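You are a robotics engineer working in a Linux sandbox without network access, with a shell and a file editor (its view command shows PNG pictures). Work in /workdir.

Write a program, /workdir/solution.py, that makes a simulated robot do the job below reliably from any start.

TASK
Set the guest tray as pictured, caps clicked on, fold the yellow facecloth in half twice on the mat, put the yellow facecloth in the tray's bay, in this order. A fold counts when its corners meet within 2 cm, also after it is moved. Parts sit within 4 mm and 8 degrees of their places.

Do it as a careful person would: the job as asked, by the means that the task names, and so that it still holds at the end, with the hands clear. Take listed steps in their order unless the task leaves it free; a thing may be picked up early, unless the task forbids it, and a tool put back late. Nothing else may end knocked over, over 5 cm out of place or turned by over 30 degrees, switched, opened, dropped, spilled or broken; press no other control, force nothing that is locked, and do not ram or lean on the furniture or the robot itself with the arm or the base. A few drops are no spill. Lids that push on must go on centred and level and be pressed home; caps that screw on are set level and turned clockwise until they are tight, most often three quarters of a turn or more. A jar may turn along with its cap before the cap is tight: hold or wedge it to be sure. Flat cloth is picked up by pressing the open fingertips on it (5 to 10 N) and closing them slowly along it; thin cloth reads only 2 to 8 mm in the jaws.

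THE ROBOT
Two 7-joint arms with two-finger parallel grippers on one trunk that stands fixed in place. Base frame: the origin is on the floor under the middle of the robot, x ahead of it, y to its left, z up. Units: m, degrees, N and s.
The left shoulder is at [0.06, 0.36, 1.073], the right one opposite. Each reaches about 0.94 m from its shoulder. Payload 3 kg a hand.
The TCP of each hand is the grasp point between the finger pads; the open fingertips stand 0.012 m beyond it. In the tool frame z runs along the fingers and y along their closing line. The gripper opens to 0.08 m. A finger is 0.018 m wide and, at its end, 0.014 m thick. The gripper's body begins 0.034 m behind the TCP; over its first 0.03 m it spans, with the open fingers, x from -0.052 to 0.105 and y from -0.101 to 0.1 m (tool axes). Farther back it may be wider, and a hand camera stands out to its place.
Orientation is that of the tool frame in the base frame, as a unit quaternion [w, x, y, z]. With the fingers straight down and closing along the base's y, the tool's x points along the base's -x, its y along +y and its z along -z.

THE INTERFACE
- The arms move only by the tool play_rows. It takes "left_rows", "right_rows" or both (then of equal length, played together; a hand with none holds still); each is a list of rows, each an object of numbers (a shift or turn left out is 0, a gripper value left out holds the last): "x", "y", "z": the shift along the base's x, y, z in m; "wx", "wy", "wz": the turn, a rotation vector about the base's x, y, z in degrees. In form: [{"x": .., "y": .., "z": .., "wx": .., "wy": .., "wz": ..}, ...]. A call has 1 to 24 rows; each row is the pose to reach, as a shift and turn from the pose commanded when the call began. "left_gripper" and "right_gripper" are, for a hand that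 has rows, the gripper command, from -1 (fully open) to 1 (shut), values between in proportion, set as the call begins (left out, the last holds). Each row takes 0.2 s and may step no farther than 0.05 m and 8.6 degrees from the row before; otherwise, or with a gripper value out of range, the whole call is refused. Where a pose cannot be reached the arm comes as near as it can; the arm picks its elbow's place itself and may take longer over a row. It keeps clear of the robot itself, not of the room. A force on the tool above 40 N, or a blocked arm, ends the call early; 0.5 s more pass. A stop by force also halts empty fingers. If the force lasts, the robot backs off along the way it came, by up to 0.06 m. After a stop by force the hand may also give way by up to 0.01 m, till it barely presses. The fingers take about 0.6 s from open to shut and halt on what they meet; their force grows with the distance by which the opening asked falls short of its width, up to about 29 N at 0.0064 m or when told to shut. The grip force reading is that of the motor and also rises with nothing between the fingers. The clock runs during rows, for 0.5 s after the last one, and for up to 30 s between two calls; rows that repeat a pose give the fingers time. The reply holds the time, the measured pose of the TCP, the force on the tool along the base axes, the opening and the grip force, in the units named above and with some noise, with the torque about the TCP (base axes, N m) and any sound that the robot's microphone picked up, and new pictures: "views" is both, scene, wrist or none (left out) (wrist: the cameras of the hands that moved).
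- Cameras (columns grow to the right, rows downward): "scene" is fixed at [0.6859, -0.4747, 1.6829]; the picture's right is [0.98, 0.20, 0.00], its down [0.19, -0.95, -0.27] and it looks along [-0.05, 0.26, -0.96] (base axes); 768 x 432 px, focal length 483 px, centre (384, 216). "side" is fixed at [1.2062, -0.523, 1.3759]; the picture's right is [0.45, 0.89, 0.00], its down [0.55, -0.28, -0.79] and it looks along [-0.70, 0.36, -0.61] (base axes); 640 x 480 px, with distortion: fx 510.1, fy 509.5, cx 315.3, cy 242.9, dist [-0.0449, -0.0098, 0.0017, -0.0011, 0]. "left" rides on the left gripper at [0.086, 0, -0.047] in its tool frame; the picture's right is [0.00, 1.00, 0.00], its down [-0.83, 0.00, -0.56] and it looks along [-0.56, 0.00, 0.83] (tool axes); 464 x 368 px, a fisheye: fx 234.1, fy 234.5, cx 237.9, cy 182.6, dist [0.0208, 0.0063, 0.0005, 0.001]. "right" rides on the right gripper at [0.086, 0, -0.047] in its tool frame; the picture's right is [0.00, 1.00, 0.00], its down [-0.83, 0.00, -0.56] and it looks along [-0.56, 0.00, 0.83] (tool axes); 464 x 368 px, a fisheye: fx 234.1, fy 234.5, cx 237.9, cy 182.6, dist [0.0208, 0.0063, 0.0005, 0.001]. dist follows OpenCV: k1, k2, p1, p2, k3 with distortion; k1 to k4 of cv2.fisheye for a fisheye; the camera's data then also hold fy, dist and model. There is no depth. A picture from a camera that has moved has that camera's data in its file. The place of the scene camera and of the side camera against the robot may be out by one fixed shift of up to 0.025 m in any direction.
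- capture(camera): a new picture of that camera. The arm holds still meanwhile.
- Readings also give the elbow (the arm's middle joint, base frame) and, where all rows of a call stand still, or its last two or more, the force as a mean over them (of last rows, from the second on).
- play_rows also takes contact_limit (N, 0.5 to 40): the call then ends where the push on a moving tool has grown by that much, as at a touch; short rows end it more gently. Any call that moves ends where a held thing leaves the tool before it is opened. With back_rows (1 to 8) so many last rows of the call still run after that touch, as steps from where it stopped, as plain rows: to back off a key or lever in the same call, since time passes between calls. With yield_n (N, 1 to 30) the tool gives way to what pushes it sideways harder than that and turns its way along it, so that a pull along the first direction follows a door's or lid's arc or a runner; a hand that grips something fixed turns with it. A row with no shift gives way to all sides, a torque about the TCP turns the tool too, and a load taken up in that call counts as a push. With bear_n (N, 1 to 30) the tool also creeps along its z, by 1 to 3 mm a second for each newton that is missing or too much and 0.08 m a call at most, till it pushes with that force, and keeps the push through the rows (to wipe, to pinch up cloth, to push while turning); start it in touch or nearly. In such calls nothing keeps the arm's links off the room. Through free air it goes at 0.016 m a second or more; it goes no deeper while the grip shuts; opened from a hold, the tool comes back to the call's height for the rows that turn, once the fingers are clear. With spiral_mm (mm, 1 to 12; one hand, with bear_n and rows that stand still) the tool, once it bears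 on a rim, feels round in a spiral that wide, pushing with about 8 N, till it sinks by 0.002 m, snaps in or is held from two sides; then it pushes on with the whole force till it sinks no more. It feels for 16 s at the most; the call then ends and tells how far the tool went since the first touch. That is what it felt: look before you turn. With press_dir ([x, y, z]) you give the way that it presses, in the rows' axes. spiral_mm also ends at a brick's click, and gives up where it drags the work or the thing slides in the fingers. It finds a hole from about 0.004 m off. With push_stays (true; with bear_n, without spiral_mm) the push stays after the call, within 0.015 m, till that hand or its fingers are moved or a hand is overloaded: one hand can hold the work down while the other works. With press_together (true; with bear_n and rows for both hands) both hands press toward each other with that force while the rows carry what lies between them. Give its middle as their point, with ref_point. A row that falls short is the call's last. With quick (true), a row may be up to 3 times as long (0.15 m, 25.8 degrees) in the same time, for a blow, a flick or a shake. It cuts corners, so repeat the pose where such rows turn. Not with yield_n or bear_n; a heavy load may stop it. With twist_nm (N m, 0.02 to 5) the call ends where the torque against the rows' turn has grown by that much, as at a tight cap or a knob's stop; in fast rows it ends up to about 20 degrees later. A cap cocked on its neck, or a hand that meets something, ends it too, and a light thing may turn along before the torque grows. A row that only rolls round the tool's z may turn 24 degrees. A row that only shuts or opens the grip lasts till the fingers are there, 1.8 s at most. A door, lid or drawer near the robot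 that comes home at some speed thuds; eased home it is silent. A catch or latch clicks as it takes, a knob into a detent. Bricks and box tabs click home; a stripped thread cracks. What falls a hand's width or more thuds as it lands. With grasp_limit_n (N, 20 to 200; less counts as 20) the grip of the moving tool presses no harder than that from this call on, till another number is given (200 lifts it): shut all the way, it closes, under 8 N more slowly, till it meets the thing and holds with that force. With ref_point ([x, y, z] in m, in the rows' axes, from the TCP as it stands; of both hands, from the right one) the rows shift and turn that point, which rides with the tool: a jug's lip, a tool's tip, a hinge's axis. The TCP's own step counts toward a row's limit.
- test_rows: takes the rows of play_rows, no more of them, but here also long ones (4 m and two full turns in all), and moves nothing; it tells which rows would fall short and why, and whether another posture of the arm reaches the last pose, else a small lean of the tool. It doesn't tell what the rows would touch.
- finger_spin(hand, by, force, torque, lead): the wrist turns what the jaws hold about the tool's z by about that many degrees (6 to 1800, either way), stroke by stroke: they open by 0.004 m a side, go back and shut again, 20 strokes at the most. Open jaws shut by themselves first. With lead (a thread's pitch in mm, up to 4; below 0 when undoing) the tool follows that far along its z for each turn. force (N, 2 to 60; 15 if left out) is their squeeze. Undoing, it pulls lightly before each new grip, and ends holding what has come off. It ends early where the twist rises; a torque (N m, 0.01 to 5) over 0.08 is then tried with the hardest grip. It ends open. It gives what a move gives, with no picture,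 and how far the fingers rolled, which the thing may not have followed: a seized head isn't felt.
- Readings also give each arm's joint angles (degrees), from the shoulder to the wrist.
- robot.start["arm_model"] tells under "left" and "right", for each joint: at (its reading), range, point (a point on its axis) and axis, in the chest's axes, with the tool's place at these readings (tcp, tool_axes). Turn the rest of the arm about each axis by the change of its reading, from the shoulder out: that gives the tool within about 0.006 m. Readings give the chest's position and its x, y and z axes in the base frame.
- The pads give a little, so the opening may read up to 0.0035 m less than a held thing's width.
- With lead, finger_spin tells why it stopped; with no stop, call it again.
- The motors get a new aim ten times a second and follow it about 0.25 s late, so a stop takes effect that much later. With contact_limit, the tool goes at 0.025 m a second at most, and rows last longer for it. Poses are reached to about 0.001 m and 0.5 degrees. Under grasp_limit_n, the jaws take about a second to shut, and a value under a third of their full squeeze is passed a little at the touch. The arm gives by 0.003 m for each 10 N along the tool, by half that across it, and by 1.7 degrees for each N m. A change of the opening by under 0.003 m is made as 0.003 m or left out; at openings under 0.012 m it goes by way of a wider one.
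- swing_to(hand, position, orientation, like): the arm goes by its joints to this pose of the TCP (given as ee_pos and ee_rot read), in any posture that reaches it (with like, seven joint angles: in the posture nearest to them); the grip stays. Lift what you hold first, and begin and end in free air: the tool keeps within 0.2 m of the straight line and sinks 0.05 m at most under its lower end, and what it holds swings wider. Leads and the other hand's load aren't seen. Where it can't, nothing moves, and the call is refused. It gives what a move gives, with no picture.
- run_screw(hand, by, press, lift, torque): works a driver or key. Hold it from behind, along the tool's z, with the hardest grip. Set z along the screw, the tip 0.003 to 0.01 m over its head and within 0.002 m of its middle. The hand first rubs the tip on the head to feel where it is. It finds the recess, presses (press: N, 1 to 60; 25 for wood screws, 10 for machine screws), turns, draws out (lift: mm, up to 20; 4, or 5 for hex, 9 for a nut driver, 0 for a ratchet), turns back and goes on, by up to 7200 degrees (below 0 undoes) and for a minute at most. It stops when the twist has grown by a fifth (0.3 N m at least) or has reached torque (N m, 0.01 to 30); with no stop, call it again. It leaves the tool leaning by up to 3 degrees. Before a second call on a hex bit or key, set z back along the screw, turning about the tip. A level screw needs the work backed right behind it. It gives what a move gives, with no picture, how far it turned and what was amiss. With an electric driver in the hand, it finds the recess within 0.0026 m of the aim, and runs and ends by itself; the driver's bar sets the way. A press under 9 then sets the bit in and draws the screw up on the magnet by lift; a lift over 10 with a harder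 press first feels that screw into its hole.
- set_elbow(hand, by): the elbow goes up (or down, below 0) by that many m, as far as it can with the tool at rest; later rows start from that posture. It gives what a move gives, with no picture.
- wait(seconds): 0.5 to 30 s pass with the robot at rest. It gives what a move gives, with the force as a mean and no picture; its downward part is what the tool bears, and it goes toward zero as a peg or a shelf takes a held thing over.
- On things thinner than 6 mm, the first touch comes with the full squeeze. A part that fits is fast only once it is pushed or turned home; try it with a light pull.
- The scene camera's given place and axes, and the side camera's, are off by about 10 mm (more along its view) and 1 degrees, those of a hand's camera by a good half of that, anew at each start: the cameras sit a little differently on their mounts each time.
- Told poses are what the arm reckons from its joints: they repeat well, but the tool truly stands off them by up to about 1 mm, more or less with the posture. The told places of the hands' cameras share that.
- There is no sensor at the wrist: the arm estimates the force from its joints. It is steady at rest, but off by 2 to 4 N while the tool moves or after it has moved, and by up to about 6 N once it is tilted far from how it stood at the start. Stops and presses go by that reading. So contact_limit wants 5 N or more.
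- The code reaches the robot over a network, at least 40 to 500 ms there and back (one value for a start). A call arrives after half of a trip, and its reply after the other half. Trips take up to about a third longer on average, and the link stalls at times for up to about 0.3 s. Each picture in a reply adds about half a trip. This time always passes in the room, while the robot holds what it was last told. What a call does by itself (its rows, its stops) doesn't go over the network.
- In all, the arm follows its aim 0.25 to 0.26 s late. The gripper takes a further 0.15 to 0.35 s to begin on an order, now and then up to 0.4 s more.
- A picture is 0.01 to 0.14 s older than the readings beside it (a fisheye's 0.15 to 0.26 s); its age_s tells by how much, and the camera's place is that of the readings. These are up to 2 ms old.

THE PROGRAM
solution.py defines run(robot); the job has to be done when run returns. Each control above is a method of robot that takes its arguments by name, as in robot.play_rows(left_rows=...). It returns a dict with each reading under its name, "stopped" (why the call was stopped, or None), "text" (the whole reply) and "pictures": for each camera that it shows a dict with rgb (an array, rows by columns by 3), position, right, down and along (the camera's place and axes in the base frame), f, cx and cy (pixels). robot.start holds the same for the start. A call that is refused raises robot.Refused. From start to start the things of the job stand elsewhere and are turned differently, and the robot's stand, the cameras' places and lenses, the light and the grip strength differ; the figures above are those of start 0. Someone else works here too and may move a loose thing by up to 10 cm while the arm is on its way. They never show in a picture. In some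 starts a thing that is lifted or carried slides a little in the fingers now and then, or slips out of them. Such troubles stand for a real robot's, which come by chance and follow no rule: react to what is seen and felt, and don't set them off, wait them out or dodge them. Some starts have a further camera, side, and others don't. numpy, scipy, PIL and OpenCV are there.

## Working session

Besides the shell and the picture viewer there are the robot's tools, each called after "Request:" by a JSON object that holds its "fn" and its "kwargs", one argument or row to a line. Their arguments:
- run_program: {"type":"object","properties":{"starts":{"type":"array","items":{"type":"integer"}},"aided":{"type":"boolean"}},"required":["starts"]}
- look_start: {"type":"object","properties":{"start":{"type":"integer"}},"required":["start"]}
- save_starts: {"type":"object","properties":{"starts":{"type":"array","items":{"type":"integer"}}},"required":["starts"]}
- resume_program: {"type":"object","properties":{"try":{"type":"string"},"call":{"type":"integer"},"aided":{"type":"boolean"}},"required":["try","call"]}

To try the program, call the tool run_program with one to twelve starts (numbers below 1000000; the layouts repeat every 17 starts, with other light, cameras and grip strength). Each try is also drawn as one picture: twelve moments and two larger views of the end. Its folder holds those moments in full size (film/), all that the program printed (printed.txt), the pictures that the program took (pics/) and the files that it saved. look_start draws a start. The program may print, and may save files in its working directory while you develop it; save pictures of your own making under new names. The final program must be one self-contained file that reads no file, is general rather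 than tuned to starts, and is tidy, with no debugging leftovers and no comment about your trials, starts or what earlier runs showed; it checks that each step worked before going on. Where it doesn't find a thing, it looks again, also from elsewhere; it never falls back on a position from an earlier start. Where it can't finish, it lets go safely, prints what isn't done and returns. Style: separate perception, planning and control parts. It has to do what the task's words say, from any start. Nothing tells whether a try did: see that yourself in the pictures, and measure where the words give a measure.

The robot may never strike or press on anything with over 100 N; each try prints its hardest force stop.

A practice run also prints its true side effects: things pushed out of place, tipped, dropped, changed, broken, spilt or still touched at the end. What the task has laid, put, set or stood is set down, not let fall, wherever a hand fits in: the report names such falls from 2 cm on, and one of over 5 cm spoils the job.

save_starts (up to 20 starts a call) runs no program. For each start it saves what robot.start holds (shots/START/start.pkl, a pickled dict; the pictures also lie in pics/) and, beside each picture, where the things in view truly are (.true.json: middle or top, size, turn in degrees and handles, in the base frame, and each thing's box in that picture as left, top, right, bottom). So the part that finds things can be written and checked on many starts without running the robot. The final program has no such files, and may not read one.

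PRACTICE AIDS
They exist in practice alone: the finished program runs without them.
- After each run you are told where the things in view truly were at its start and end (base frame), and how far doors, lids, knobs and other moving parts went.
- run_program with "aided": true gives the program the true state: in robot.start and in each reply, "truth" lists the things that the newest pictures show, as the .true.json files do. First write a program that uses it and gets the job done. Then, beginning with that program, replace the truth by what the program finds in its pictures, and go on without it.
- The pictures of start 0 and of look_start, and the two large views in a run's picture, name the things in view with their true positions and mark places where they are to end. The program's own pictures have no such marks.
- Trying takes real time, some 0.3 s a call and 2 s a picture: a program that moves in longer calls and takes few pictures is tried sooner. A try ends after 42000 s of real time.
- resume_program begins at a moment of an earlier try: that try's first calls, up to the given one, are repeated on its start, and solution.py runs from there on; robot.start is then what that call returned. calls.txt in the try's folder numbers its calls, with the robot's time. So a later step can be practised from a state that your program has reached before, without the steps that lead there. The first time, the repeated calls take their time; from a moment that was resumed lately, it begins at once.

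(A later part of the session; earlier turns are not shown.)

```bash
cd /workdir && ls && wc -l src/* && for n in 19 20 25 28; do echo == $n; grep "^> M\|^> move" runs/057_start$n/log.txt | cut -c1-200 | head -40; done
```

```text
__pycache__
a10.py
a11.py
a12.py
a13.py
a14.py
a15.py
a16.py
a17.py
a18.py
a19.py
a20.py
a21.py
a22.py
a23.py
a24.py
a25.py
a26.py
a27.py
a28.py
a29.py
a30.py
a31.py
a32.py
a33.py
a34.py
a35.py
a36.py
a37.py
a38.py
a39.py
a40.py
a41.py
a42.py
a43.py
a44.py
a45.py
an1.py
an2.py
an3.py
an4.py
an5.py
an6.py
an7.py
an8.py
an9.py
ba.py
build.py
cal.py
cam.py
ce.py
clo.py
cn.py
cs.py
dev.py
e1.py
e2.py
e3.py
e4.py
e5.py
e6.py
e7.py
e8.py
e9.py
ed.py
elb.py
exp
f2.py
f3.py
fm.py
lg.py
lg.sh
lib.py
looks.py
lp.py
mont.py
ob.py
off.py
oldlib.py
pairs.py
pic.py
pics
pp.py
py
res.sh
rg.py
rp.py
runs
sh.py
shots
smoke.py
smoke2.py
smoke3.py
smoke4.py
smoke5.py
smoke6.py
smoke7.py
snaps.py
solution.py
src
st.py
start0
tr.py
ts.py
tum.py
unused.py
v
xlib.py
   151 src/a_base.py
   109 src/a_kit.py
   185 src/b_view.py
   456 src/c_find.py
   179 src/d_cloth.py
   404 src/e_plan.py
   269 src/e_plan2.py
   166 src/f_rig.py
   203 src/g_worker.py
   261 src/h_tray.py
   242 src/i_cloth.py
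    32 src/j_run.py
  2657 total
== 19
> move teal bottle True [0.    0.    0.055 0.    0.    0.   ] 0.0520 [0.0378 0.1288]
> move pink bottle True [ 0.     0.     0.055 60.     0.     0.   ] 0.0520 [0.0787 0.1285]
> M INJECT pink bottle [285, -69, 74]
> M tumbled pink bottle 0.9800 [ 0.278 -0.063  0.016] 90
> M find pink bottle ([251, -34, 15], 90) true [251, -34, 15] 90 #101
> move pink bottle False [ -0.013   -0.0047   0.0804 200.     -80.       0.    ] 0.0410 [0.3336 0.0598]
> M tumbled pink bottle 0.9500 [ 0.294 -0.049  0.016] 91
> M find pink bottle ([258, -33, 16], 91) true [257, -34, 15] 90 #118
> move pink bottle False [  -0.0127   -0.0046    0.0514  200.     -105.        0.    ] 0.0560 [0.2539 0.0862]
> M tumbled pink bottle 0.9800 [0.251 0.084 0.015] 90
> M find pink bottle ([272, 50, 15], 90) true [272, 49, 15] 90 #136
> move pink bottle False [  -0.0039    0.        0.017   180.     -105.        0.    ] 0.0560 [0.2504 0.096 ]
> M tumbled pink bottle 0.9800 [0.251 0.096 0.016] 90
> M find pink bottle ([273, 63, 15], 90) true [274, 62, 15] 90 #155
> move pink bottle False [  -0.0039    0.        0.017   180.     -105.        0.    ] 0.0560 [0.2504 0.096 ]
> M tumbled pink bottle 0.9300 [0.252 0.096 0.015] 90
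> M find pink bottle ([275, 63, 15], 90) true [275, 62, 15] 90 #174
> move pink bottle False [  -0.0039    0.        0.017   180.     -105.        0.    ] 0.0560 [0.2504 0.096 ]
> M tumbled pink bottle 0.9800 [0.251 0.096 0.015] 90
> M find pink bottle ([274, 63, 15], 90) true [274, 62, 15] 90 #193
> move pink bottle False [  -0.0039    0.        0.017   180.     -105.        0.    ] 0.0560 [0.2504 0.096 ]
> M tumbled pink bottle 0.9600 [0.251 0.096 0.016] 90
> M find pink bottle ([274, 63, 15], 90) true [274, 62, 15] 90 #212
> move pink bottle False [  -0.0039    0.        0.017   180.     -105.        0.    ] 0.0560 [0.2504 0.096 ]
> M tumbled pink bottle 0.9700 [0.252 0.096 0.016] 90
> M find pink bottle ([274, 63, 15], 90) true [274, 62, 15] 90 #231
> move pink bottle False [  -0.0039    0.        0.017   180.     -105.        0.    ] 0.0560 [0.2504 0.096 ]
> M tumbled pink bottle 0.9800 [0.251 0.096 0.016] 90
> M find pink bottle ([273, 63, 16], 90) true [274, 62, 15] 90 #250
> move pink bottle False [  -0.0039    0.        0.017   180.     -105.        0.    ] 0.0560 [0.2504 0.096 ]
> M tumbled pink bottle 0.9700 [0.251 0.096 0.015] 90
> M find pink bottle ([274, 63, 15], 90) true [274, 61, 15] 90 #269
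> move pink bottle False [  -0.0039    0.        0.017   180.     -105.        0.    ] 0.0560 [0.2504 0.096 ]
> M tumbled pink bottle 0.9600 [0.251 0.096 0.016] 90
> M find pink bottle ([273, 63, 16], 90) true [274, 62, 15] 90 #288
> move pink bottle False [  -0.0039    0.        0.017   180.     -105.        0.    ] 0.0560 [0.2504 0.096 ]
> M tumbled pink bottle 0.9800 [0.251 0.096 0.016] 90
> M find pink bottle ([273, 63, 16], 90) true [274, 62, 15] 90 #307
> move pink bottle False [  -0.0039    0.        0.017   180.     -105.        0.    ] 0.0560 [0.2504 0.096 ]
> M tumbled pink bottle 0.9800 [0.251 0.096 0.015] 90
== 20
> move soap dish False [ 0.      0.      0.0245 90.      0.      0.    ] 0.0800 [0.2682 0.081 ]
> M INJECT soap dish [376, 44, 60]
> M tumbled soap dish 1.0000 [0.354 0.051 0.021] 0
> M find soap dish ([354, 51, 31], 0) true [353, 53, 31] 0 #80
> move teal bottle True [  0.      0.      0.055 135.      0.      0.   ] 0.0520 [0.0403 0.1279]
> M tumbled teal bottle 0.8500 [0.074 0.07  0.023] 63
> M find teal bottle ([56, 101, 41], 63) true [54, 103, 40] 63 #125
> move teal bottle False [-0.0038  0.      0.0564  0.     70.      0.    ] 0.0560 [0.3163 0.0604]
> M tumbled teal bottle 0.9900 [0.318 0.059 0.016] 90
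> M find teal bottle ([278, 61, 15], 90) true [276, 62, 15] 90 #142
> move teal bottle False [ -0.0132  -0.0048   0.055  200.     -90.       0.    ] 0.0560 [0.4042 0.0612]
> M tumbled teal bottle 0.8600 [ 0.405  0.06  -0.002] 0
> M find teal bottle ([404, 60, 40], 0) true [403, 63, 40] 0 #160
> move teal bottle True [  0.      0.      0.055 330.      0.      0.   ] 0.0520 [0.0403 0.1279]
> move pink bottle True [ 0.     0.     0.055 75.     0.     0.   ] 0.0520 [0.0814 0.128 ]
> move cream bottle True [ 0.     0.     0.055 90.     0.     0.   ] 0.0520 [0.1224 0.1276]
> move orange bottle True [  0.      0.      0.055 105.      0.      0.   ] 0.0520 [0.163  0.1269]
> move teal cap True [ 0.      0.      0.0165 75.      0.      0.    ] 0.0460 [0.042  0.1269]
> move pink cap True [ 0.      0.      0.0165 45.      0.      0.    ] 0.0460 [0.0823 0.1273]
> move cream cap True [ 0.      0.      0.0165 90.      0.      0.    ] 0.0460 [0.123 0.127]
> move orange cap True [ 0.      0.      0.0165 90.      0.      0.    ] 0.0460 [0.1628 0.1266]
> move soap dish True [ 0.      0.      0.0245 90.      0.      0.    ] 0.0800 [0.065  0.0373]
> M tumbled soap dish 0.3200 [0.019 0.064 0.012] 46
> M tumbled soap dish 0.9600 [0.022 0.042 0.022] 12
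> M find soap dish ([24, 43, 32], 12) true [22, 43, 32] 12 #275
> move soap dish True [ 0.      0.      0.0245 90.      0.      0.    ] 0.0800 [0.065  0.0373]
> move soap rest False [0.     0.     0.0155 0.     0.     0.    ] 0.0640 [0.48  0.002]
> move soap rest True [  0.       0.       0.0185 270.       0.       0.    ] 0.0780 [0.0639 0.0368]
> move soap True [  0.       0.       0.0185 270.       0.       0.    ] 0.0590 [0.0643 0.0369]
> M INJECT soap [356, -115, 54]
> M tumbled soap 0.3800 [ 0.297 -0.057  0.029] 82
> M tumbled soap 0.4600 [-0.027 -0.045  0.017] 22
> M tumbled soap 0.4100 [ 0.298 -0.052  0.025] 87
> M tumbled soap 0.5100 [-0.01  -0.041  0.018] 47
> M tumbled soap 0.3700 [ 0.307 -0.051  0.024] 71
> M tumbled soap 0.2900 [0.583 0.047 0.037] 94
> M tumbled soap 0.3900 [ 0.092 -0.037  0.006] 41
> M tumbled soap 0.4000 [ 0.297 -0.057  0.03 ] 83
> M find soap False true [304, -57, 25] 90 #416
> M no move soap
== 25
> move teal bottle True [ 0.     0.     0.055 30.     0.     0.   ] 0.0520 [0.039  0.1281]
> M INJECT teal bottle [202, 13, 92]
> M tumbled teal bottle 0.8200 [0.171 0.038 0.032] 83
> M find teal bottle ([131, 40, 36], 83) true [130, 41, 35] 83 #88
> move teal bottle False [ -0.0038   0.       0.0564 180.     -70.       0.    ] 0.0420 [0.3033 0.0402]
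> M tumbled teal bottle 0.8400 [ 0.304  0.038 -0.001] 0
> M find teal bottle ([304, 38, 40], 0) true [304, 39, 40] 0 #106
> move teal bottle True [  0.      0.      0.055 225.      0.      0.   ] 0.0520 [0.039  0.1281]
> move pink bottle True [ 0.     0.     0.055 30.     0.     0.   ] 0.0520 [0.0798 0.128 ]
> move cream bottle True [ 0.     0.     0.055 60.     0.     0.   ] 0.0520 [0.1204 0.1275]
> move orange bottle True [ 0.     0.     0.055 75.     0.     0.   ] 0.0520 [0.161 0.127]
> M INJECT orange bottle [229, 17, 74]
> M tumbled orange bottle 0.6900 [ 0.224  0.027 -0.001] 0
> M find orange bottle ([224, 27, 40], 0) true [224, 28, 40] 0 #164
> move orange bottle True [  0.      0.      0.055 225.      0.      0.   ] 0.0520 [0.161 0.127]
> move teal cap True [ 0.      0.      0.0165 60.      0.      0.    ] 0.0460 [0.0401 0.1284]
> move pink cap True [ 0.      0.      0.0165 45.      0.      0.    ] 0.0460 [0.0811 0.1271]
> move cream cap True [ 0.      0.      0.0165 60.      0.      0.    ] 0.0460 [0.1216 0.1273]
> move orange cap True [ 0.      0.      0.0165 60.      0.      0.    ] 0.0460 [0.1615 0.1271]
> move soap dish False [  0.       0.       0.0245 180.     -35.       0.    ] 0.0720 [0.3   0.042]
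> move soap dish True [ 0.      0.      0.0245 90.      0.      0.    ] 0.0800 [0.0638 0.0378]
> move soap rest False [  0.       0.       0.0185  90.     -25.       0.    ] 0.0780 [0.3   0.022]
> M INJECT soap rest [370, 21, 54]
> M tumbled soap rest 0.8600 [0.351 0.02  0.001] 1
> M find soap rest ([351, 20, 6], 0) true [351, 21, 6] 0 #271
> move soap rest True [  0.       0.       0.0185 270.       0.       0.    ] 0.0780 [0.0645 0.0378]
> move soap True [  0.       0.       0.0185 270.       0.       0.    ] 0.0660 [0.0641 0.0377]
> move cotton pot True [ 0.     0.     0.036 60.     0.     0.   ] 0.0660 [0.1461 0.0375]
> move pot lid True [ 0.     0.     0.017 60.     0.     0.   ] 0.0680 [0.1472 0.0371]
> M INJECT pot lid [203, 14, 88]
> M tumbled pot lid 1.0000 [ 0.26  -0.011 -0.006] 1
> M tumbled pot lid 0.1800 [0.104 0.076 0.05 ] 95
> M tumbled pot lid 1.0000 [ 0.26  -0.011 -0.006] 1
> M tumbled pot lid 0.3100 [0.119 0.041 0.018] 78
> M tumbled pot lid 1.0000 [ 0.26  -0.01  -0.006] 1
> M tumbled pot lid 0.1600 [0.109 0.055 0.054] 100
> M tumbled pot lid 1.0000 [ 0.26  -0.01  -0.006] 1
> M tumbled pot lid 0.1600 [0.057 0.086 0.018] 12
> M find pot lid False true [260, -10, 9] 180 #407
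> M no move pot lid
== 28
> move teal bottle True [  0.      0.      0.055 120.      0.      0.   ] 0.0520 [0.0386 0.1275]
> move pink bottle True [ 0.     0.     0.055 75.     0.     0.   ] 0.0520 [0.0773 0.124 ]
> move cream bottle True [ 0.     0.     0.055 90.     0.     0.   ] 0.0520 [0.1181 0.1235]
> move orange bottle True [  0.      0.      0.055 105.      0.      0.   ] 0.0520 [0.1587 0.1232]
> move teal cap True [  0.       0.       0.0165 105.       0.       0.    ] 0.0460 [0.0371 0.1225]
> M INJECT teal cap [70, 41, 64]
> M tumbled teal cap 0.8300 [0.062 0.059 0.014] 27
> M find teal cap ([63, 55, 22], 27) true [64, 55, 22] 27 #137
> move teal cap True [  0.       0.       0.0165 345.       0.       0.    ] 0.0360 [0.0371 0.1225]
> move pink cap True [ 0.      0.      0.0165 90.      0.      0.    ] 0.0460 [0.0775 0.1233]
> M INJECT pink cap [206, -105, 35]
> M tumbled pink cap 0.9900 [ 0.182 -0.092 -0.   ] 1
> M find pink cap ([182, -92, 8], 0) true [183, -92, 8] 0 #172
> move pink cap True [  0.       0.       0.0165 105.       0.       0.    ] 0.0460 [0.0775 0.1233]
> M tumbled pink cap 1.0000 [ 0.188 -0.143 -0.   ] 2
> M find pink cap ([187, -144, 8], 0) true [189, -144, 8] 0 #188
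> move pink cap True [  0.       0.       0.0165 255.       0.       0.    ] 0.0460 [0.0775 0.1233]
> move cream cap True [  0.       0.       0.0165 105.       0.       0.    ] 0.0460 [0.1185 0.1243]
> move orange cap True [ 0.      0.      0.0165 90.      0.      0.    ] 0.0460 [0.1571 0.123 ]
> M INJECT orange cap [185, 108, 124]
> M tumbled orange cap 0.9300 [0.31  0.176 0.013] 91
> M find orange cap ([302, 175, 13], 91) true [302, 175, 12] 90 #234
> M no move orange cap
> M tumbled orange cap 0.9100 [0.31  0.177 0.013] 90
> M find orange cap ([302, 175, 13], 90) true [302, 175, 12] 90 #252
> move soap dish True [ 0.      0.      0.0245 90.      0.      0.    ] 0.0800 [0.0609 0.0338]
> move soap rest True [ 0.      0.      0.0185 90.      0.      0.    ] 0.0780 [0.0604 0.0339]
> M INJECT soap rest [174, 15, 54]
> M tumbled soap rest 0.7700 [0.139 0.017 0.022] 31
> M find soap rest ([139, 14, 27], 31) true [139, 15, 22] 18 #286
> move soap rest False [  0.       0.       0.0185 180.       0.       0.    ] 0.0640 [ 0.2   -0.098]
> M tumbled soap rest 0.6600 [0.141 0.038 0.021] 33
> M tumbled soap rest 0.7300 [0.141 0.038 0.022] 31
> M find soap rest ([141, 35, 27], 31) true [142, 37, 22] 19 #322
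> move soap rest False [  0.       0.       0.0185 180.       0.       0.    ] 0.0640 [ 0.2   -0.078]
> M tumbled soap rest 0.6000 [0.143 0.037 0.023] 20
> M tumbled soap rest 0.7400 [0.142 0.036 0.022] 32
> M find soap rest ([142, 33, 27], 32) true [143, 35, 22] 19 #366
> move soap rest False [  0.       0.       0.0155 180.       0.       0.    ] 0.0510 [ 0.2   -0.078]
> M tumbled soap rest 0.6400 [0.142 0.036 0.021] 32
```

```bash
cd /workdir && cat src/a_base.py src/a_kit.py src/g_worker.py
```

```text
"""Set the guest tray, fold the facecloth twice on the mat and lay it in the tray's bay.

Everything is reckoned in the bench frame: its origin is on the table top under the middle
of the mat, x runs toward the tray, y toward the instruction board and z up. A hand's pose
is the vector (x, y, z, yaw, pitch, roll) in metres and degrees. At yaw 0 the jaws close
along y and the hand camera looks toward +x; pitch leans the fingers toward the yaw.
"""
from collections import defaultdict
from contextlib import suppress
from dataclasses import dataclass
from functools import cached_property
from itertools import cycle, product

import cv2
import numpy as np
from scipy import ndimage, optimize
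from scipy.spatial.transform import Rotation


# ======================================================================================
# Geometry
# ======================================================================================

FINGERS_DOWN = np.diag([-1.0, 1.0, -1.0])


class Trouble(Exception):
    """A step could not be done."""


def wrap(angle, near=0.0, period=360.0):
    """The equivalent of an angle that lies nearest to another."""
    return (angle - near + period / 2) % period - period / 2 + near


def heading(vector):
    return float(np.degrees(np.arctan2(vector[1], vector[0])))


def direction(degrees):
    return np.array([np.cos(np.radians(degrees)), np.sin(np.radians(degrees))]).T


def length(vector):
    return float(np.linalg.norm(vector))


def distance_to_segment(points, start, end):
    shares = np.clip((points - start) @ (end - start) / length(end - start) ** 2, 0, 1)
    return np.linalg.norm(start + np.multiply.outer(shares, end - start) - points, axis=-1)


def with_height(xy, z):
    return np.insert(np.asarray(xy, float), 2, z, axis=-1)


def pose(xy, z, yaw, pitch=0.0, roll=0.0):
    return np.array([xy[0], xy[1], z, yaw, pitch, roll], float)


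def raised(hand_pose, by):
    return hand_pose + [0, 0, by, 0, 0, 0]


def at_height(hand_pose, z):
    return raised(hand_pose, z - hand_pose[2])


def steps_between(start, goal, step=0.04, turn=7.5):
    """How many rows a straight move takes."""
    change = goal - start
    return max(1, int(np.ceil(max(length(change[:3]) / step, np.abs(change[3:]).sum() / turn))))


def line(start, goal, count):
    return [start + (goal - start) * (k + 1) / count for k in range(count)]


@dataclass
class Frame:
    """A rigid transform; calling it maps points from the frame into its parent."""
    origin: np.ndarray
    axes: np.ndarray

    @staticmethod
    def level(x, y, z, yaw):
        return Frame(np.array([x, y, z], float), Rotation.from_euler("z", yaw, degrees=True).as_matrix())

    @staticmethod
    def of_hand(hand_pose):
        yaw, pitch, roll = hand_pose[3:]
        turn = Rotation.from_euler("ZYX", [yaw, -pitch, roll], degrees=True).as_matrix()
        return Frame(np.array(hand_pose[:3], float), turn @ FINGERS_DOWN)

    @staticmethod
    def of_step(step):
        """From a shift and a rotation vector in radians."""
        return Frame(np.array(step[:3], float), Rotation.from_rotvec(step[3:6]).as_matrix())

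    def __call__(self, points):
        return np.asarray(points, float) @ self.axes.T + self.origin

    def __matmul__(self, other):
        return Frame(self(other.origin), self.axes @ other.axes)

    def inverse(self):
        return Frame(-self.origin @ self.axes, self.axes.T)

    def local(self, points):
        return (np.asarray(points, float) - self.origin) @ self.axes

    @property
    def xy(self):
        return self.origin[:2]

    @property
    def yaw(self):
        return heading(self.axes[:, 0])

    @property
    def tilt(self):
        return float(np.degrees(np.arccos(np.clip(self.axes[2, 2], -1, 1))))

    def hand_pose(self, near_yaw):
        yaw, pitch, roll = Rotation.from_matrix(self.axes @ FINGERS_DOWN).as_euler("ZYX", degrees=True)
        return np.array([*self.origin, wrap(yaw, near_yaw), -pitch, roll])


def rectangle(half_x, half_y, z, centre=(0.0, 0.0)):
    return np.array([[centre[0] + a * half_x, centre[1] + b * half_y, z]
                     for a, b in ((1, 1), (-1, 1), (-1, -1), (1, -1))])


def circle(radius, z, centre=(0.0, 0.0), count=36):
    angles = np.linspace(0, 2 * np.pi, count, endpoint=False)
    return np.column_stack([centre[0] + radius * np.cos(angles), centre[1] + radius * np.sin(angles), np.full(count, z)])


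def rounded(half_x, half_y, radius, z):
    """A rectangle with round corners."""
    quarter = np.linspace(0, 90, 5)
    return np.array([corner + [*radius * direction(90 * k + angle), 0]
                     for k, corner in enumerate(rectangle(half_x - radius, half_y - radius, z)) for angle in quarter])


def resample(loop, spacing, measure=None):
    """Evenly spaced points along a closed line; the spacing is taken on its image, if one is given."""
    measure = loop if measure is None else measure
    run = np.r_[0, np.cumsum(np.linalg.norm(np.roll(measure, -1, 0) - measure, axis=1))]
    marks = np.linspace(0, run[-1], int(np.clip(run[-1] / spacing, 12, 400)), endpoint=False)
    return np.column_stack([np.interp(marks, run, column) for column in np.vstack([loop, loop[:1]]).T])


# ======================================================================================
# The things of the job: their sizes, colours and places in the picture
# ======================================================================================

TABLE_HEIGHT = 0.74
TABLE_END, TABLE_FRONT = -0.182, -0.208
MAT_HALF, MAT_TOP = np.array([0.148, 0.158]), 0.003

# The instruction board leans back behind the tray.
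BOARD_SPAN, BOARD_FOOT, BOARD_LEAN, BOARD_LENGTH = (-0.005, 0.45), 0.184, 29.0, 0.32

# Colours are (ln R/G, ln G/B), taken against the grey of the table.
COLOURS = {"mat": (-0.19, 0.11), "wood": (0.155, 0.32), "yellow": (0.27, 0.95), "teal": (-0.85, -0.01),
           "pink": (0.46, -0.17), "cream": (0.04, 0.135), "orange": (0.55, 0.7), "blue": (-0.27, -0.38),
           "green": (-0.2, 0.27), "brown": (0.22, 0.17)}

# The tray's frame lies under the middle of its bay.
TRAY_BESIDE_MAT = np.array([0.27, 0.08])
TRAY_ENDS, TRAY_HALF_WIDTH, TRAY_FLOOR, TRAY_WALL = (-0.085, 0.255), 0.084, 0.008, 0.021
TRAY_FEET, TRAY_HOLDERS = (-0.06, 0.235), (0.16, 0.0, TRAY_WALL)
SOCKETS = [(0.1093 + 0.04065 * k, 0.05) for k in range(4)]
DISH_FRAME, POT_RING = (0.1338, -0.0396), (0.2163, -0.0396)
TRAY_RIMS = ([resample(rectangle(0.085, TRAY_HALF_WIDTH, TRAY_WALL, (x, 0)), 0.005) for x in (0.0, 0.17)]
             + [resample(rectangle(0.0375, 0.0275, 0.0135, DISH_FRAME), 0.004), circle(0.025, 0.0185, POT_RING)]
             + [circle(0.018, 0.026, centre) for centre in SOCKETS])


@dataclass(frozen=True, eq=False)
class Shape:
    """A kind of part. Its frame lies under its middle, with x along its longer side.

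    A label hides the colour between two heights; sure is the share of outline that identifies it.
    """
    half: tuple
    height: float
    solids: tuple
    is_round: bool = False
    hollow: bool = False
    label: tuple = None
    sure: float = 0.7

    @property
    def radius(self):
        return self.half[0] if self.is_round else float(np.hypot(*self.half))

    def width_at(self, height):
        """The width of the round solid that begins nearest below that height."""
        return 2 * max(ring[:, 0].max() for ring in [rings for rings in self.solids if rings[0][0, 2] <= height][-1])

    @cached_property
    def skin(self):
        """Points all over its outside."""
        points = []
        for rings in self.solids:
            for low, high in zip(rings, rings[1:]):
                for share in np.linspace(0, 1, 2 + int((high[0, 2] - low[0, 2]) / 0.006)):
                    points.append(resample(low + share * (high - low), 0.004))
        return np.vstack(points + [resample(self.solids[-1][-1] * [0.5, 0.5, 1], 0.006)])


def turned_shape(*solids, **traits):
    rings = tuple(tuple(circle(radius, z) for radius, z in profile) for profile in solids)
    radius = max(radius for profile in solids for radius, _ in profile)
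    return Shape((radius, radius), solids[-1][-1][1], rings, is_round=True, **traits)


def block_shape(half, height, corner, bevel=0.0, **traits):
    levels = ((bevel, 0.0), (0.0, bevel), (0.0, height - bevel), (bevel, height))
    rings = tuple(rounded(half[0] - inset, half[1] - inset, corner - inset, z) for inset, z in levels)
    return Shape(half, height, (rings,), **traits)


BOTTLE = turned_shape([(0.013, 0.0), (0.015, 0.004), (0.015, 0.061), (0.009, 0.068)],
                      [(0.0075, 0.068), (0.0075, 0.08)], label=(0.02, 0.054), sure=0.45)
CAP = turned_shape([(0.012, 0.0), (0.012, 0.017)])
POT = turned_shape([(0.022, 0.0), (0.022, 0.046)], hollow=True, sure=0.45)
LID = turned_shape([(0.018, 0.0), (0.018, 0.008)], [(0.023, 0.008), (0.023, 0.018)])
DISH = block_shape((0.035, 0.025), 0.019, 0.004, hollow=True, sure=0.85)
REST = block_shape((0.031, 0.021), 0.012, 0.001)
SOAP = block_shape((0.025, 0.016), 0.018, 0.005, bevel=0.003)
DISH_RIM = resample(rounded(0.0335, 0.0235, 0.003, DISH.height), 0.003)


@dataclass(frozen=True, eq=False)
class Part:
    """A part, and its place in the tray's frame: where it stands and on which other part."""
    name: str
    shape: Shape
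    colour: str
    place: tuple
    base: "Part" = None


def kit():
    """The parts in the order of the instruction sheet."""
    colours = ("teal", "pink", "cream", "orange")
    bottles = [Part(f"{c} bottle", BOTTLE, c, (*xy, TRAY_FLOOR)) for c, xy in zip(colours, SOCKETS)]
    caps = [Part(f"{b.colour} cap", CAP, b.colour, (*b.place[:2], TRAY_FLOOR + 0.068), b) for b in bottles]
    dish = Part("soap dish", DISH, None, (*DISH_FRAME, TRAY_FLOOR))
    rest = Part("soap rest", REST, "brown", (*DISH_FRAME, TRAY_FLOOR + 0.004), dish)
    soap = Part("soap", SOAP, "green", (*DISH_FRAME, TRAY_FLOOR + 0.016), dish)
    pot = Part("cotton pot", POT, "blue", (*POT_RING, TRAY_FLOOR))
    lid = Part("pot lid", LID, "wood", (*POT_RING, TRAY_FLOOR + 0.039), pot)
    return [*bottles, *caps, dish, rest, soap, pot, lid]


KIT = kit()


# ======================================================================================
# Control: getting about the bench
# ======================================================================================

HAND = "right"
LEFT_REST = np.array([0.32, 0.4, 1.13])
SURVEYS = ((170, -0.1), (10, -0.06), (110, 0.02))


def find_mat(rig):
    """Set the rig's bench frame roughly, from the cameras that overlook the table."""
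    cameras = ["scene"]
    for retreat in (0.0, 0.1, 0.1):
        if retreat:
            rig.move_both({side: [rig.pose(side) + [-retreat / 2, outward * retreat, retreat, 0, 0, 0]]
                           for side, outward in (("left", 1), ("right", -1))})
            cameras = list(rig.robot.start["pictures"])
        if bench := find_bench([rig.look(camera) for camera in cameras]):
            rig.bench = bench
            return
    raise Trouble("the mat and the tray were not found")


def left_rest(rig):
    rest = rig.bench.local(LEFT_REST)
    return pose(rest, rest[2], heading(rest - rig.shoulder("left")))


def rest_left_arm(rig):
    """Take the left hand up and back; where the other arm hems it in, it first edges away."""
    rest = left_rest(rig)
    for _ in range(3):
        now = rig.pose("left")
        if not rig.move("left", at_height(now, max(now[2], OVER_BOARD)), rest):
            break
        rig.move("left", line(rig.pose("left"), rest, 8)[0])
    if rig.is_twisted("left"):
        rig.untwist("left")
        rig.move("left", rest)
    rig.straighten("left")


def calibrate_hand_camera(rig):
    """Look at the mat from all sides, to learn its exact place and how the camera sits on the hand."""
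    rig.move(HAND, at_height(rig.pose(HAND), max(rig.pose(HAND)[2], 0.24)))
    views = []
    for _ in range(3):
        arm, corner = Arm(rig.shoulder(HAND)), MAT_HALF * [1, -1]
        for hand_pose in [arm.looking_at((0, 0), 0.27, -60, -30),
                          *(pose(corner, 0.125, arm.outward(corner) + turn) for turn in (-40, 50, 140)),
                          arm.looking_at((0.06, 0), 0.25, 170, -25), arm.looking_at((0, 0), 0.28, 50, -25)]:
            height = max(hand_pose[2], rig.pose(HAND)[2])
            rig.move(HAND, at_height(rig.pose(HAND), height), at_height(hand_pose, height), hand_pose, opening=FULL_OPENING, hold=1)
            views.append(rig.look(HAND))
        rig.greys[HAND] = np.median([view.grey for view in views], axis=0)
        for view in views:
            view.grey = rig.greys[HAND]
        rig.bench, rig.mounts[HAND], share = calibrate(views, rig.bench, (45, 30, 20, 12, 6, 3, 2, 2), rig.mounts.get(HAND))
        NOTE("calibrated", share)
        if share > 0.45:
            return
    raise Trouble("the mat's edge was not seen clearly enough to measure by")


class Worker:
    """The right arm at the bench: it travels over what stands there, and looks.

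    Its load is the part that it holds, with that part's frame in the tool.
    """

    def __init__(self, rig):
        self.rig, self.scene = rig, Scene()
        self.arm = Arm(rig.shoulder(HAND))
        self.planner = Planner(self.scene, self.arm)
        self.load = None
        self.look_turns = defaultdict(lambda: cycle((0, -30, 20)))

    @property
    def pose(self):
        return self.rig.pose(HAND)

    def go(self, goal, opening=None):
        """Travel to a pose in free air, by way of a higher one if the way is blocked. Returns why it stopped, or None."""
        wound = self.arm.wound(goal)
        goal = goal if wound is None else wound
        stopped = None
        for _ in range(2):
            if self.load is None and (stopped or self.rig.is_twisted(HAND)):
                self.rig.untwist(HAND)
            elif stopped:
                self.rise(0.05)
            route = self.planner.route(self.pose, goal, max(opening or 0, self.rig.width(HAND)), self.load)
            stopped = self.rig.move(HAND, *route, opening=None if self.load else opening, step=0.028 if self.load else 0.04, hold=1)
            if not stopped or "left the tool" in stopped:
                break
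        return stopped

    def rise(self, by):
        return self.rig.move(HAND, self.arm.within_reach(raised(self.pose, by)), step=0.025, hold=1)

    def lower(self, target, limit=8):
        """Go straight down to a pose, or until something is touched. Returns the height left."""
        target = np.array([*target[:3], wrap(target[3], self.pose[3]), *target[4:]])
        if length((target - self.pose)[:2]) > 0.002 or np.abs(target - self.pose)[3:].max() > 1.5:
            self.rig.move(HAND, at_height(target, self.pose[2]), step=0.02)
        self.rig.move(HAND, target, step=0.02, contact_limit=limit)
        return self.pose[2] - target[2]

    def look(self):
        return self.rig.look(HAND)

    def look_down(self, xy, height, turn=170, pitch=-34):
        """A picture of a spot, with the hand turned by that much from the way the arm reaches."""
        hand_pose = self.arm.looking_at(xy, height, turn, pitch)
        if self.scene.tray is None:
            self.rig.move(HAND, hand_pose, hold=1)
        else:
            self.go(hand_pose, FULL_OPENING)
        return self.look()

    def look_overhead(self, xy, height, yaw):
        self.go(self.arm.within_reach(overhead(xy, height, yaw)), FULL_OPENING)
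        return self.look()

    def survey(self, turn, y):
        """Look over the whole bench for the tray and the upright parts. Returns the pictures."""
        views = [self.look_down((x, y), 0.27, turn, -34 if turn > 90 else -15) for x in (0.08, 0.2, 0.33, 0.46)]
        expected = self.scene.tray.xy if self.scene.tray else TRAY_BESIDE_MAT
        if any(self.scene.see_tray(view) for view in sorted(views, key=lambda view: abs(view.frame.xy[0] - expected[0] - 0.085))):
            self.scene.survey(views)
            views.append(self.find_tray())
        return views

    def find_all(self):
        """Survey the bench until the tray and all the parts are seen, from other sides if need be."""
        for turn, y in SURVEYS:
            self.survey(turn, y)
            if len(self.scene.loose) == len(KIT):
                break
        if self.scene.tray is None:
            raise Trouble("the tray was not found")

    def find(self, part, near=None):
        """Look for a part that may lie anyhow: first round a spot, then all over the bench. Tells whether it was found."""
        self.scene.forget(part)
        if near is not None:
            self.scene.see_changes(view := self.look_down(near, 0.3))
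            if self.pick_out(part, [view]):
                return True
        return any(self.pick_out(part, self.survey(turn, y)) for turn, y in SURVEYS)

    def pick_out(self, part, views):
        """Look from three sides at the spots where these pictures hint at a part, each time from other ones. Tells whether it was found."""
        NOTE("seek", part.name)
        shift = next(self.look_turns[part])
        for xy in self.scene.suspects(views, part)[:2]:
            close = [self.look_down(xy, 0.2, turn + shift, pitch) for turn, pitch in ((175, -8), (55, -4), (-65, -4))]
            if self.scene.see_tumbled(close, part, xy):
                CHECK("tumbled", part, self.scene.loose[part])
                return True
        return False

    def look_at_tray(self, turn, height=0.24):
        """A picture from straight above the tray's holders if the tray is found in it, else None."""
        spot = self.scene.tray(TRAY_HOLDERS)[:2]
        view = self.look_overhead(spot, height, self.arm.outward(spot) + turn)
        return view if self.scene.see_tray(view) else None

    def find_tray(self):
        """Locate the tray from straight above, following it if it has been moved. Returns the picture."""
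        for height in (0.24, 0.24, 0.36, 0.24):
            spot = self.scene.tray(TRAY_HOLDERS)[:2]
            is_far = self.arm.stretch(overhead(spot, height, self.arm.outward(spot) + WORKING_TURN)) > FULL_STRETCH
            view = self.look_at_tray(170 if is_far else WORKING_TURN, height)
            CHECK("tray", None, self.scene.tray)
            if view and length(self.scene.tray(TRAY_HOLDERS)[:2] - spot) < 0.03:
                return view
        raise Trouble("the tray was not found")

    def true_up_camera(self):
        """Look at a cap and at the tray from three sides each, to take the last error out of the camera's mount."""
        caps = [part for part, frame in self.scene.loose.items() if part.shape is CAP and not self.scene.over_tray(frame.xy)]
        on_cap, on_tray = [], []
        for cap in sorted(caps, key=lambda part: (part.colour == "cream", self.scene.loose[part].xy[0]))[:1]:
            for turn in (WORKING_TURN - 110, WORKING_TURN, WORKING_TURN + 110):
                xy = self.scene.loose[cap].xy
                self.go(pose(xy, HOVER + 0.025, self.arm.outward(xy) + turn), FULL_OPENING)
                if self.scene.see_part(view := self.look(), cap):
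                    on_cap.append((view.frame, self.scene.loose[cap]([0, 0, CAP.height / 2])))
        for turn in (WORKING_TURN + 110, WORKING_TURN - 90, WORKING_TURN):
            if view := self.look_at_tray(turn):
                on_tray.append((view.frame, self.scene.tray(TRAY_HOLDERS)))
        NOTE("sightings", *[1000 * (np.array([p for _, p in s]) - s[0][1])[1:, :2].ravel().round(4) for s in (on_cap, on_tray) if s])
        self.rig.mounts[HAND] = true_up(self.rig.mounts[HAND], [on_cap, on_tray])
        self.find_tray()

    def find_cloth(self):
        for xy, height, turn in (((0, -0.03), 0.34, 60), ((0.08, -0.03), 0.4, 0), ((0.25, -0.05), 0.36, 150)):
            if self.scene.see_cloth(self.look_down(xy, height, turn, -28)):
                return
        raise Trouble("the cloth was not found")
```

```bash
cd /workdir && cat src/h_tray.py src/j_run.py
```

```text
# ======================================================================================
# The job: setting the tray
# ======================================================================================

TRAY_ON_MAT, TRAY_PLAY = Frame.level(-0.068, 0.078, MAT_TOP, 0), 0.01
ENTRY = {BOTTLE: 0.018, CAP: 0.012, POT: 0.0105, LID: 0.007, DISH: 0.0055, REST: 0.015, SOAP: 0.004}
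INSIDE = {BOTTLE: 0.014, CAP: 0.008, POT: 0.007, LID: 0.004, DISH: 0.003, REST: 0.0115, SOAP: 0.012}
HOME_PRESS, PAD_GIVE = 28, 0.0045


class TraySetter:
    """Slides the tray onto the mat, where all its places are in reach, fills it and slides it back."""

    def __init__(self, worker):
        self.worker, self.rig, self.scene, self.planner = worker, worker.rig, worker.scene, worker.planner

    def set_tray(self):
        """Returns the parts that are not in their places at the end."""
        self.worker.find_all()
        home = self.scene.tray
        for attempt in range(2):
            self.fetch_tray()
            if attempt == 0:
                self.worker.true_up_camera()
            self.fill_tray()
            self.slide_tray(home, 0.006)
            if self.missing() or self.is_undisturbed():
                break
        return self.missing()

    def missing(self):
        return [part for part in KIT if part not in self.scene.placed]

    def is_undisturbed(self):
        """Look at the placed parts once more."""
        view = self.worker.find_tray()
        for part in KIT:
            if part.shape in (DISH, SOAP):
                self.scene.see_placed(view, part, 0.001)
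        return not self.missing()

    def fetch_tray(self):
        self.worker.find_cloth()
        self.clear_away(lambda xy, radius: xy[0] - radius < PARKING_END)
        self.park_cloth()
        self.clear_away(lambda xy, radius: xy[1] + radius > LANE_EDGE + 0.01)
        self.slide_tray(TRAY_ON_MAT, TRAY_PLAY)

    def clear_away(self, reaches_in):
        """Put aside the parts on the table that reach into an area, as told by their middle and radius."""
        for _ in range(4):
            moves = [move for part, frame in self.scene.loose.items()
                     if reaches_in(frame.xy, part.shape.radius) and not self.scene.over_tray(frame.xy) for move in self.planner.out_of_lane(part)]
            if not moves:
                break
            self.make(moves[0])

    def fill_tray(self):
        """Keep working at the first part on the sheet for which something can be done."""
        for looks in (1, 2):
            moves_left, looks_left = dict.fromkeys(KIT, 14), dict.fromkeys(KIT, looks)
            while any(self.work_at(part, moves_left, looks_left) for part in self.due()):
                pass

    def due(self):
        """The missing parts that have none missing beneath them."""
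        missing = self.missing()
        return [part for k, part in enumerate(missing) if all(other.place[:2] != part.place[:2] for other in missing[:k])]

    def work_at(self, part, moves_left, looks_left):
        """Make the moves that bring a part to its place, or look for it anew if there are none. Tells whether anything was done."""
        before = moves_left[part] + looks_left[part]
        while moves_left[part] and (moves := self.moves_for(part)):
            moves_left[part] -= 1
            self.make(moves[0])
        if looks_left[part] and moves_left[part] + looks_left[part] == before:
            NOTE("M no move", part.name)
            looks_left[part] -= 1
            self.worker.find(part)
        return moves_left[part] + looks_left[part] < before

    def moves_for(self, part):
        """The moves toward a part's place; a tray that has been shifted is first slid back to where its places are in reach."""
        self.slide_tray(TRAY_ON_MAT, TRAY_PLAY)
        return self.planner.toward_place(part) if part in self.scene.loose else []

    def park_cloth(self):
        """Move the heap of cloth to the front of the mat, and turn over what still reaches into the tray's way."""
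        for attempt in range(8):
            cloth = self.scene.cloth[:, :2]
            in_lane = cloth[cloth[:, 1] > LANE_EDGE]
            NOTE("cloth", len(cloth), len(in_lane), cloth.min(0), cloth.max(0))
            if len(in_lane) < 3:
                return
            if attempt == 0 or len(in_lane) > len(cloth) / 4:
                self.shift_cloth(*self.planner.parking(cloth), 0.06)
            else:
                tip = cloth[np.linalg.norm(cloth - in_lane[np.argmax(in_lane[:, 1])], axis=1) < 0.04].mean(0)
                goal = np.array([np.clip(cloth[:, 0].mean(), -0.08, 0.02), TABLE_FRONT + 0.07])
                self.shift_cloth(*(Frame.level(*xy, 0, heading(goal - tip) + 90) for xy in (tip, goal)), 0.11)
            self.worker.find_cloth()
        raise Trouble("the cloth could not be cleared out of the tray's way")

    def shift_cloth(self, start, goal, arch):
        self.worker.go(pose(start.xy, 0.09, start.yaw), FULL_OPENING)
        self.worker.lower(pose(start.xy, 0.018, start.yaw), 14)
        self.rig.grip([HAND], 0.006)
        if not self.rig.holds_something(HAND):
            self.rig.grip([HAND])
        lifted, end = at_height(self.worker.pose, 0.06), pose(goal.xy, 0.06, self.worker.pose[3] + wrap(goal.yaw - start.yaw))
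        self.rig.move(HAND, lifted, at_height((lifted + end) / 2, arch), end, step=0.025)
        self.worker.lower(at_height(end, 0.024))
        self.rig.grip([HAND], 0.07)
        self.worker.rise(0.08)

    def slide_tray(self, goal, tolerance):
        """Draw the tray by its near wall, lifted over the mat's edge, while its far end slides."""
        for _ in range(5):
            error = goal.inverse() @ self.scene.tray
            if length(error.xy) < tolerance and abs(error.yaw) < 300 * tolerance:
                return
            NOTE("tray error", error.xy, error.yaw)
            start, end = (pose(frame([TRAY_ENDS[0], 0, 0]), frame.origin[2] + 0.0222, frame.yaw + 90) for frame in (self.scene.tray, goal))
            self.worker.go(raised(start, 0.05), 0.03)
            if self.worker.lower(start, 10) < 0.003:
                self.rig.grip([HAND])
                if self.rig.width(HAND) > 0.002:
                    lift = [0, 0, 0.014, 0, 0, 2.4]
                    self.rig.move(HAND, start + lift, step=0.008) or self.rig.move(HAND, end + lift, step=0.02, contact_limit=20)
                    self.rig.move(HAND, pose(self.worker.pose, end[2], self.worker.pose[3]), step=0.006, contact_limit=14)
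                    self.scene.expect_tray(self.worker.pose[:2] - TRAY_ENDS[0] * direction(goal.yaw), goal.yaw)
                self.rig.grip([HAND], 0.03)
            self.worker.rise(0.06)
            self.worker.find_tray()
        raise Trouble("the tray could not be slid")

    def make(self, move):
        """Carry out a move as far as it goes; the scene tells how it has ended."""
        NOTE("move", move.part.name, move.final, move.grasp.pose, move.grasp.opening, move.goal.xy)
        if self.take(move):
            self.insert(move) if move.final else self.set_aside(move)

    def take(self, move):
        """Have a close look at a part and grip it. Tells whether it is held."""
        part, grasp = move.part, move.grasp
        expected = self.scene.loosen(part)
        self.worker.go(raised(grasp.on(expected), HOVER), grasp.opening)
        view = self.worker.look()
        self.scene.see_changes(view)
        if not (self.scene.see_part(view, part) or self.scene.see_anew(view, part)):
            self.worker.find(part, expected.xy)
            return False
        CHECK("seen", part, self.scene.loose[part])
        change = expected.inverse() @ self.scene.loose[part]
        if length(change.origin) > 0.008 or max(abs(change.yaw), change.tilt) > 6:
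            return False
        target = grasp.on(self.scene.loose[part])
        if self.worker.lower(target, 10) < (0.003 if move.final else 0.005):
            self.rig.grip([HAND])
            if self.holds(grasp, 0.0025 if grasp.fitting else PAD_GIVE):
                off = self.rig.frame(HAND).local(target[:3]) * [1, 0, 1]
                self.worker.load = part, Frame(off, np.eye(3)) @ grasp.held()
                self.scene.forget(part)
                return True
            self.rig.grip([HAND], grasp.opening)
        self.planner.misses[grasp].append(expected.xy)
        self.worker.rise(HOVER)
        self.worker.find(part, expected.xy)
        return False

    def holds(self, grasp, give=PAD_GIVE):
        return max(grasp.width - give, 0.0008) < self.rig.width(HAND) < grasp.width + 0.003

    def hand_for(self, frame):
        """The pose of the hand that puts its load at that frame."""
        return (frame @ self.worker.load[1].inverse()).hand_pose(self.worker.pose[3])

    def carry(self, move, frame, height):
        """Bring the held part so high over a frame. Tells whether it is still held; one that is sliding out is set down there."""
        self.worker.go(raised(self.hand_for(frame), height))
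        if self.holds(move.grasp):
            return True
        NOTE("dropped", move.part.name)
        if self.rig.holds_something(HAND):
            self.worker.lower(self.hand_for(frame), 7)
        self.let_go(move)
        self.worker.find(move.part, self.worker.pose[:2])
        return False

    def let_go(self, move):
        """Open a little and rise; a finger that opens wide tends to draw the soap along."""
        self.rig.grip([HAND], move.grasp.width + (0.003 if move.part.shape is SOAP else 0.007))
        self.worker.load = None
        self.worker.rise(0.045)

    def set_aside(self, move):
        if self.carry(move, move.goal, 0.022):
            self.worker.lower(raised(self.hand_for(move.goal), -0.002), 7)
            self.scene.loose[move.part] = move.goal
            self.let_go(move)
            if move.grasp.end_pitch is not None:
                self.worker.find(move.part, move.goal.xy)

    def insert(self, move):
        """Put a held part into its place and see that it sits there; if it will not go in, put it down to be gripped anew."""
        part, snaps = move.part, self.rig.snaps
        turn = self.scene.place_of(part).inverse() @ move.goal
        for attempt in range(3):
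            place = self.scene.place_of(part) @ turn
            if not self.carry(move, place, ENTRY[part.shape] + 0.022):
                return
            CHECK("held", part, self.rig.frame(HAND) @ self.worker.load[1])
            if (attempt or self.scene.tray_stays(self.worker.look())) and self.seat(move, place):
                self.let_go(move)
                return self.click_on(part, snaps) if part.shape is CAP else self.inspect(part)
            if self.holds(move.grasp) and attempt < 2:
                self.worker.find_tray()
        in_bay = Move(part, move.grasp, self.scene.tray @ Frame.level(0, 0, TRAY_FLOOR, turn.yaw), False)
        self.set_aside(self.planner.resting(part, move.grasp, place) or in_bay)

    def seat(self, move, place):
        """Lower a held part into its holder, feeling for the way in if it meets the rim. Tells whether it went in."""
        shape, target = move.part.shape, self.hand_for(place)
        gap = self.worker.lower(raised(target, -0.002), 7) - 0.002
        NOTE("gap", gap)
        if gap > INSIDE[shape] and self.holds(move.grasp):
            self.rig.stay([HAND], 3, bear_n=9, spiral_mm=4)
            gap = self.worker.pose[2] - target[2]
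            NOTE("gap after spiral", gap)
        if gap <= INSIDE[shape] and shape in (CAP, LID):
            self.rig.stay([HAND], 8, bear_n=HOME_PRESS)
            gap = self.worker.pose[2] - target[2]
            NOTE("gap after press", gap)
        return -0.012 < gap <= INSIDE[shape]

    def click_on(self, cap, snaps):
        """A cap is in place once a further click has been heard; if none has, press it with the shut fingertips."""
        place = self.scene.place_of(cap)
        if self.rig.snaps == snaps:
            top = place([0, 0, CAP.height + FINGERTIP])
            self.rig.grip([HAND])
            self.worker.lower(pose(top, top[2], self.worker.pose[3]), 7)
            self.rig.stay([HAND], 10, bear_n=30)
            NOTE("gap after push", self.worker.pose[2] - top[2])
            self.worker.rise(0.03)
        if self.rig.snaps > snaps:
            self.scene.placed[cap] = self.scene.tray.inverse() @ place
        self.worker.find_tray()

    def inspect(self, part):
        """Look whether a part sits in its place: from above, and if it does not show there, from two sides."""
        NOTE("inspect", part.name)
        self.scene.see_placed(self.worker.find_tray(), part)
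        for turn in (WORKING_TURN, WORKING_TURN + 60):
            if part not in self.scene.frames():
                top = self.scene.place_of(part)([0, 0, part.shape.height + HOVER])
                self.worker.go(pose(top, top[2], self.worker.arm.outward(top) + turn), FULL_OPENING)
                self.scene.see_placed(self.worker.look(), part)
        CHECK("placed", part, self.scene.frames().get(part, self.scene.place_of(part)))


# ======================================================================================
# The whole job
# ======================================================================================

def withdraw(rig):
    """Lower whatever a hand still holds until it touches, let go and take both hands clear."""
    for side in HANDED:
        if rig.holds_something(side):
            rig.move(side, at_height(rig.pose(side), 0.03), step=0.02, contact_limit=7)
            rig.grip([side], min(rig.width(side) + 0.02, FULL_OPENING))
        rig.move(side, Arm(rig.shoulder(side), side).within_reach(at_height(rig.pose(side), max(rig.pose(side)[2], 0.22))))


def run(robot):
    rig = Rig(robot)
    HOOK(rig)
    to_do = ["set the tray", "fold the facecloth and put it in the bay"]
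    try:
        find_mat(rig)
        rest_left_arm(rig)
        calibrate_hand_camera(rig)
        worker = Worker(rig)
        to_do[:1] = [f"put the {part.name} in its place" for part in TraySetter(worker).set_tray()]
        STAGE("tray")
        Folder(worker).fold_and_stow()
        to_do.pop()
    except (Trouble, robot.Refused) as trouble:
        print(f"Stopped: {trouble}.")
    withdraw(rig)
    print(f"Not done: {'; '.join(to_do)}." if to_do else "The tray is set and the folded facecloth lies in its bay.")
```

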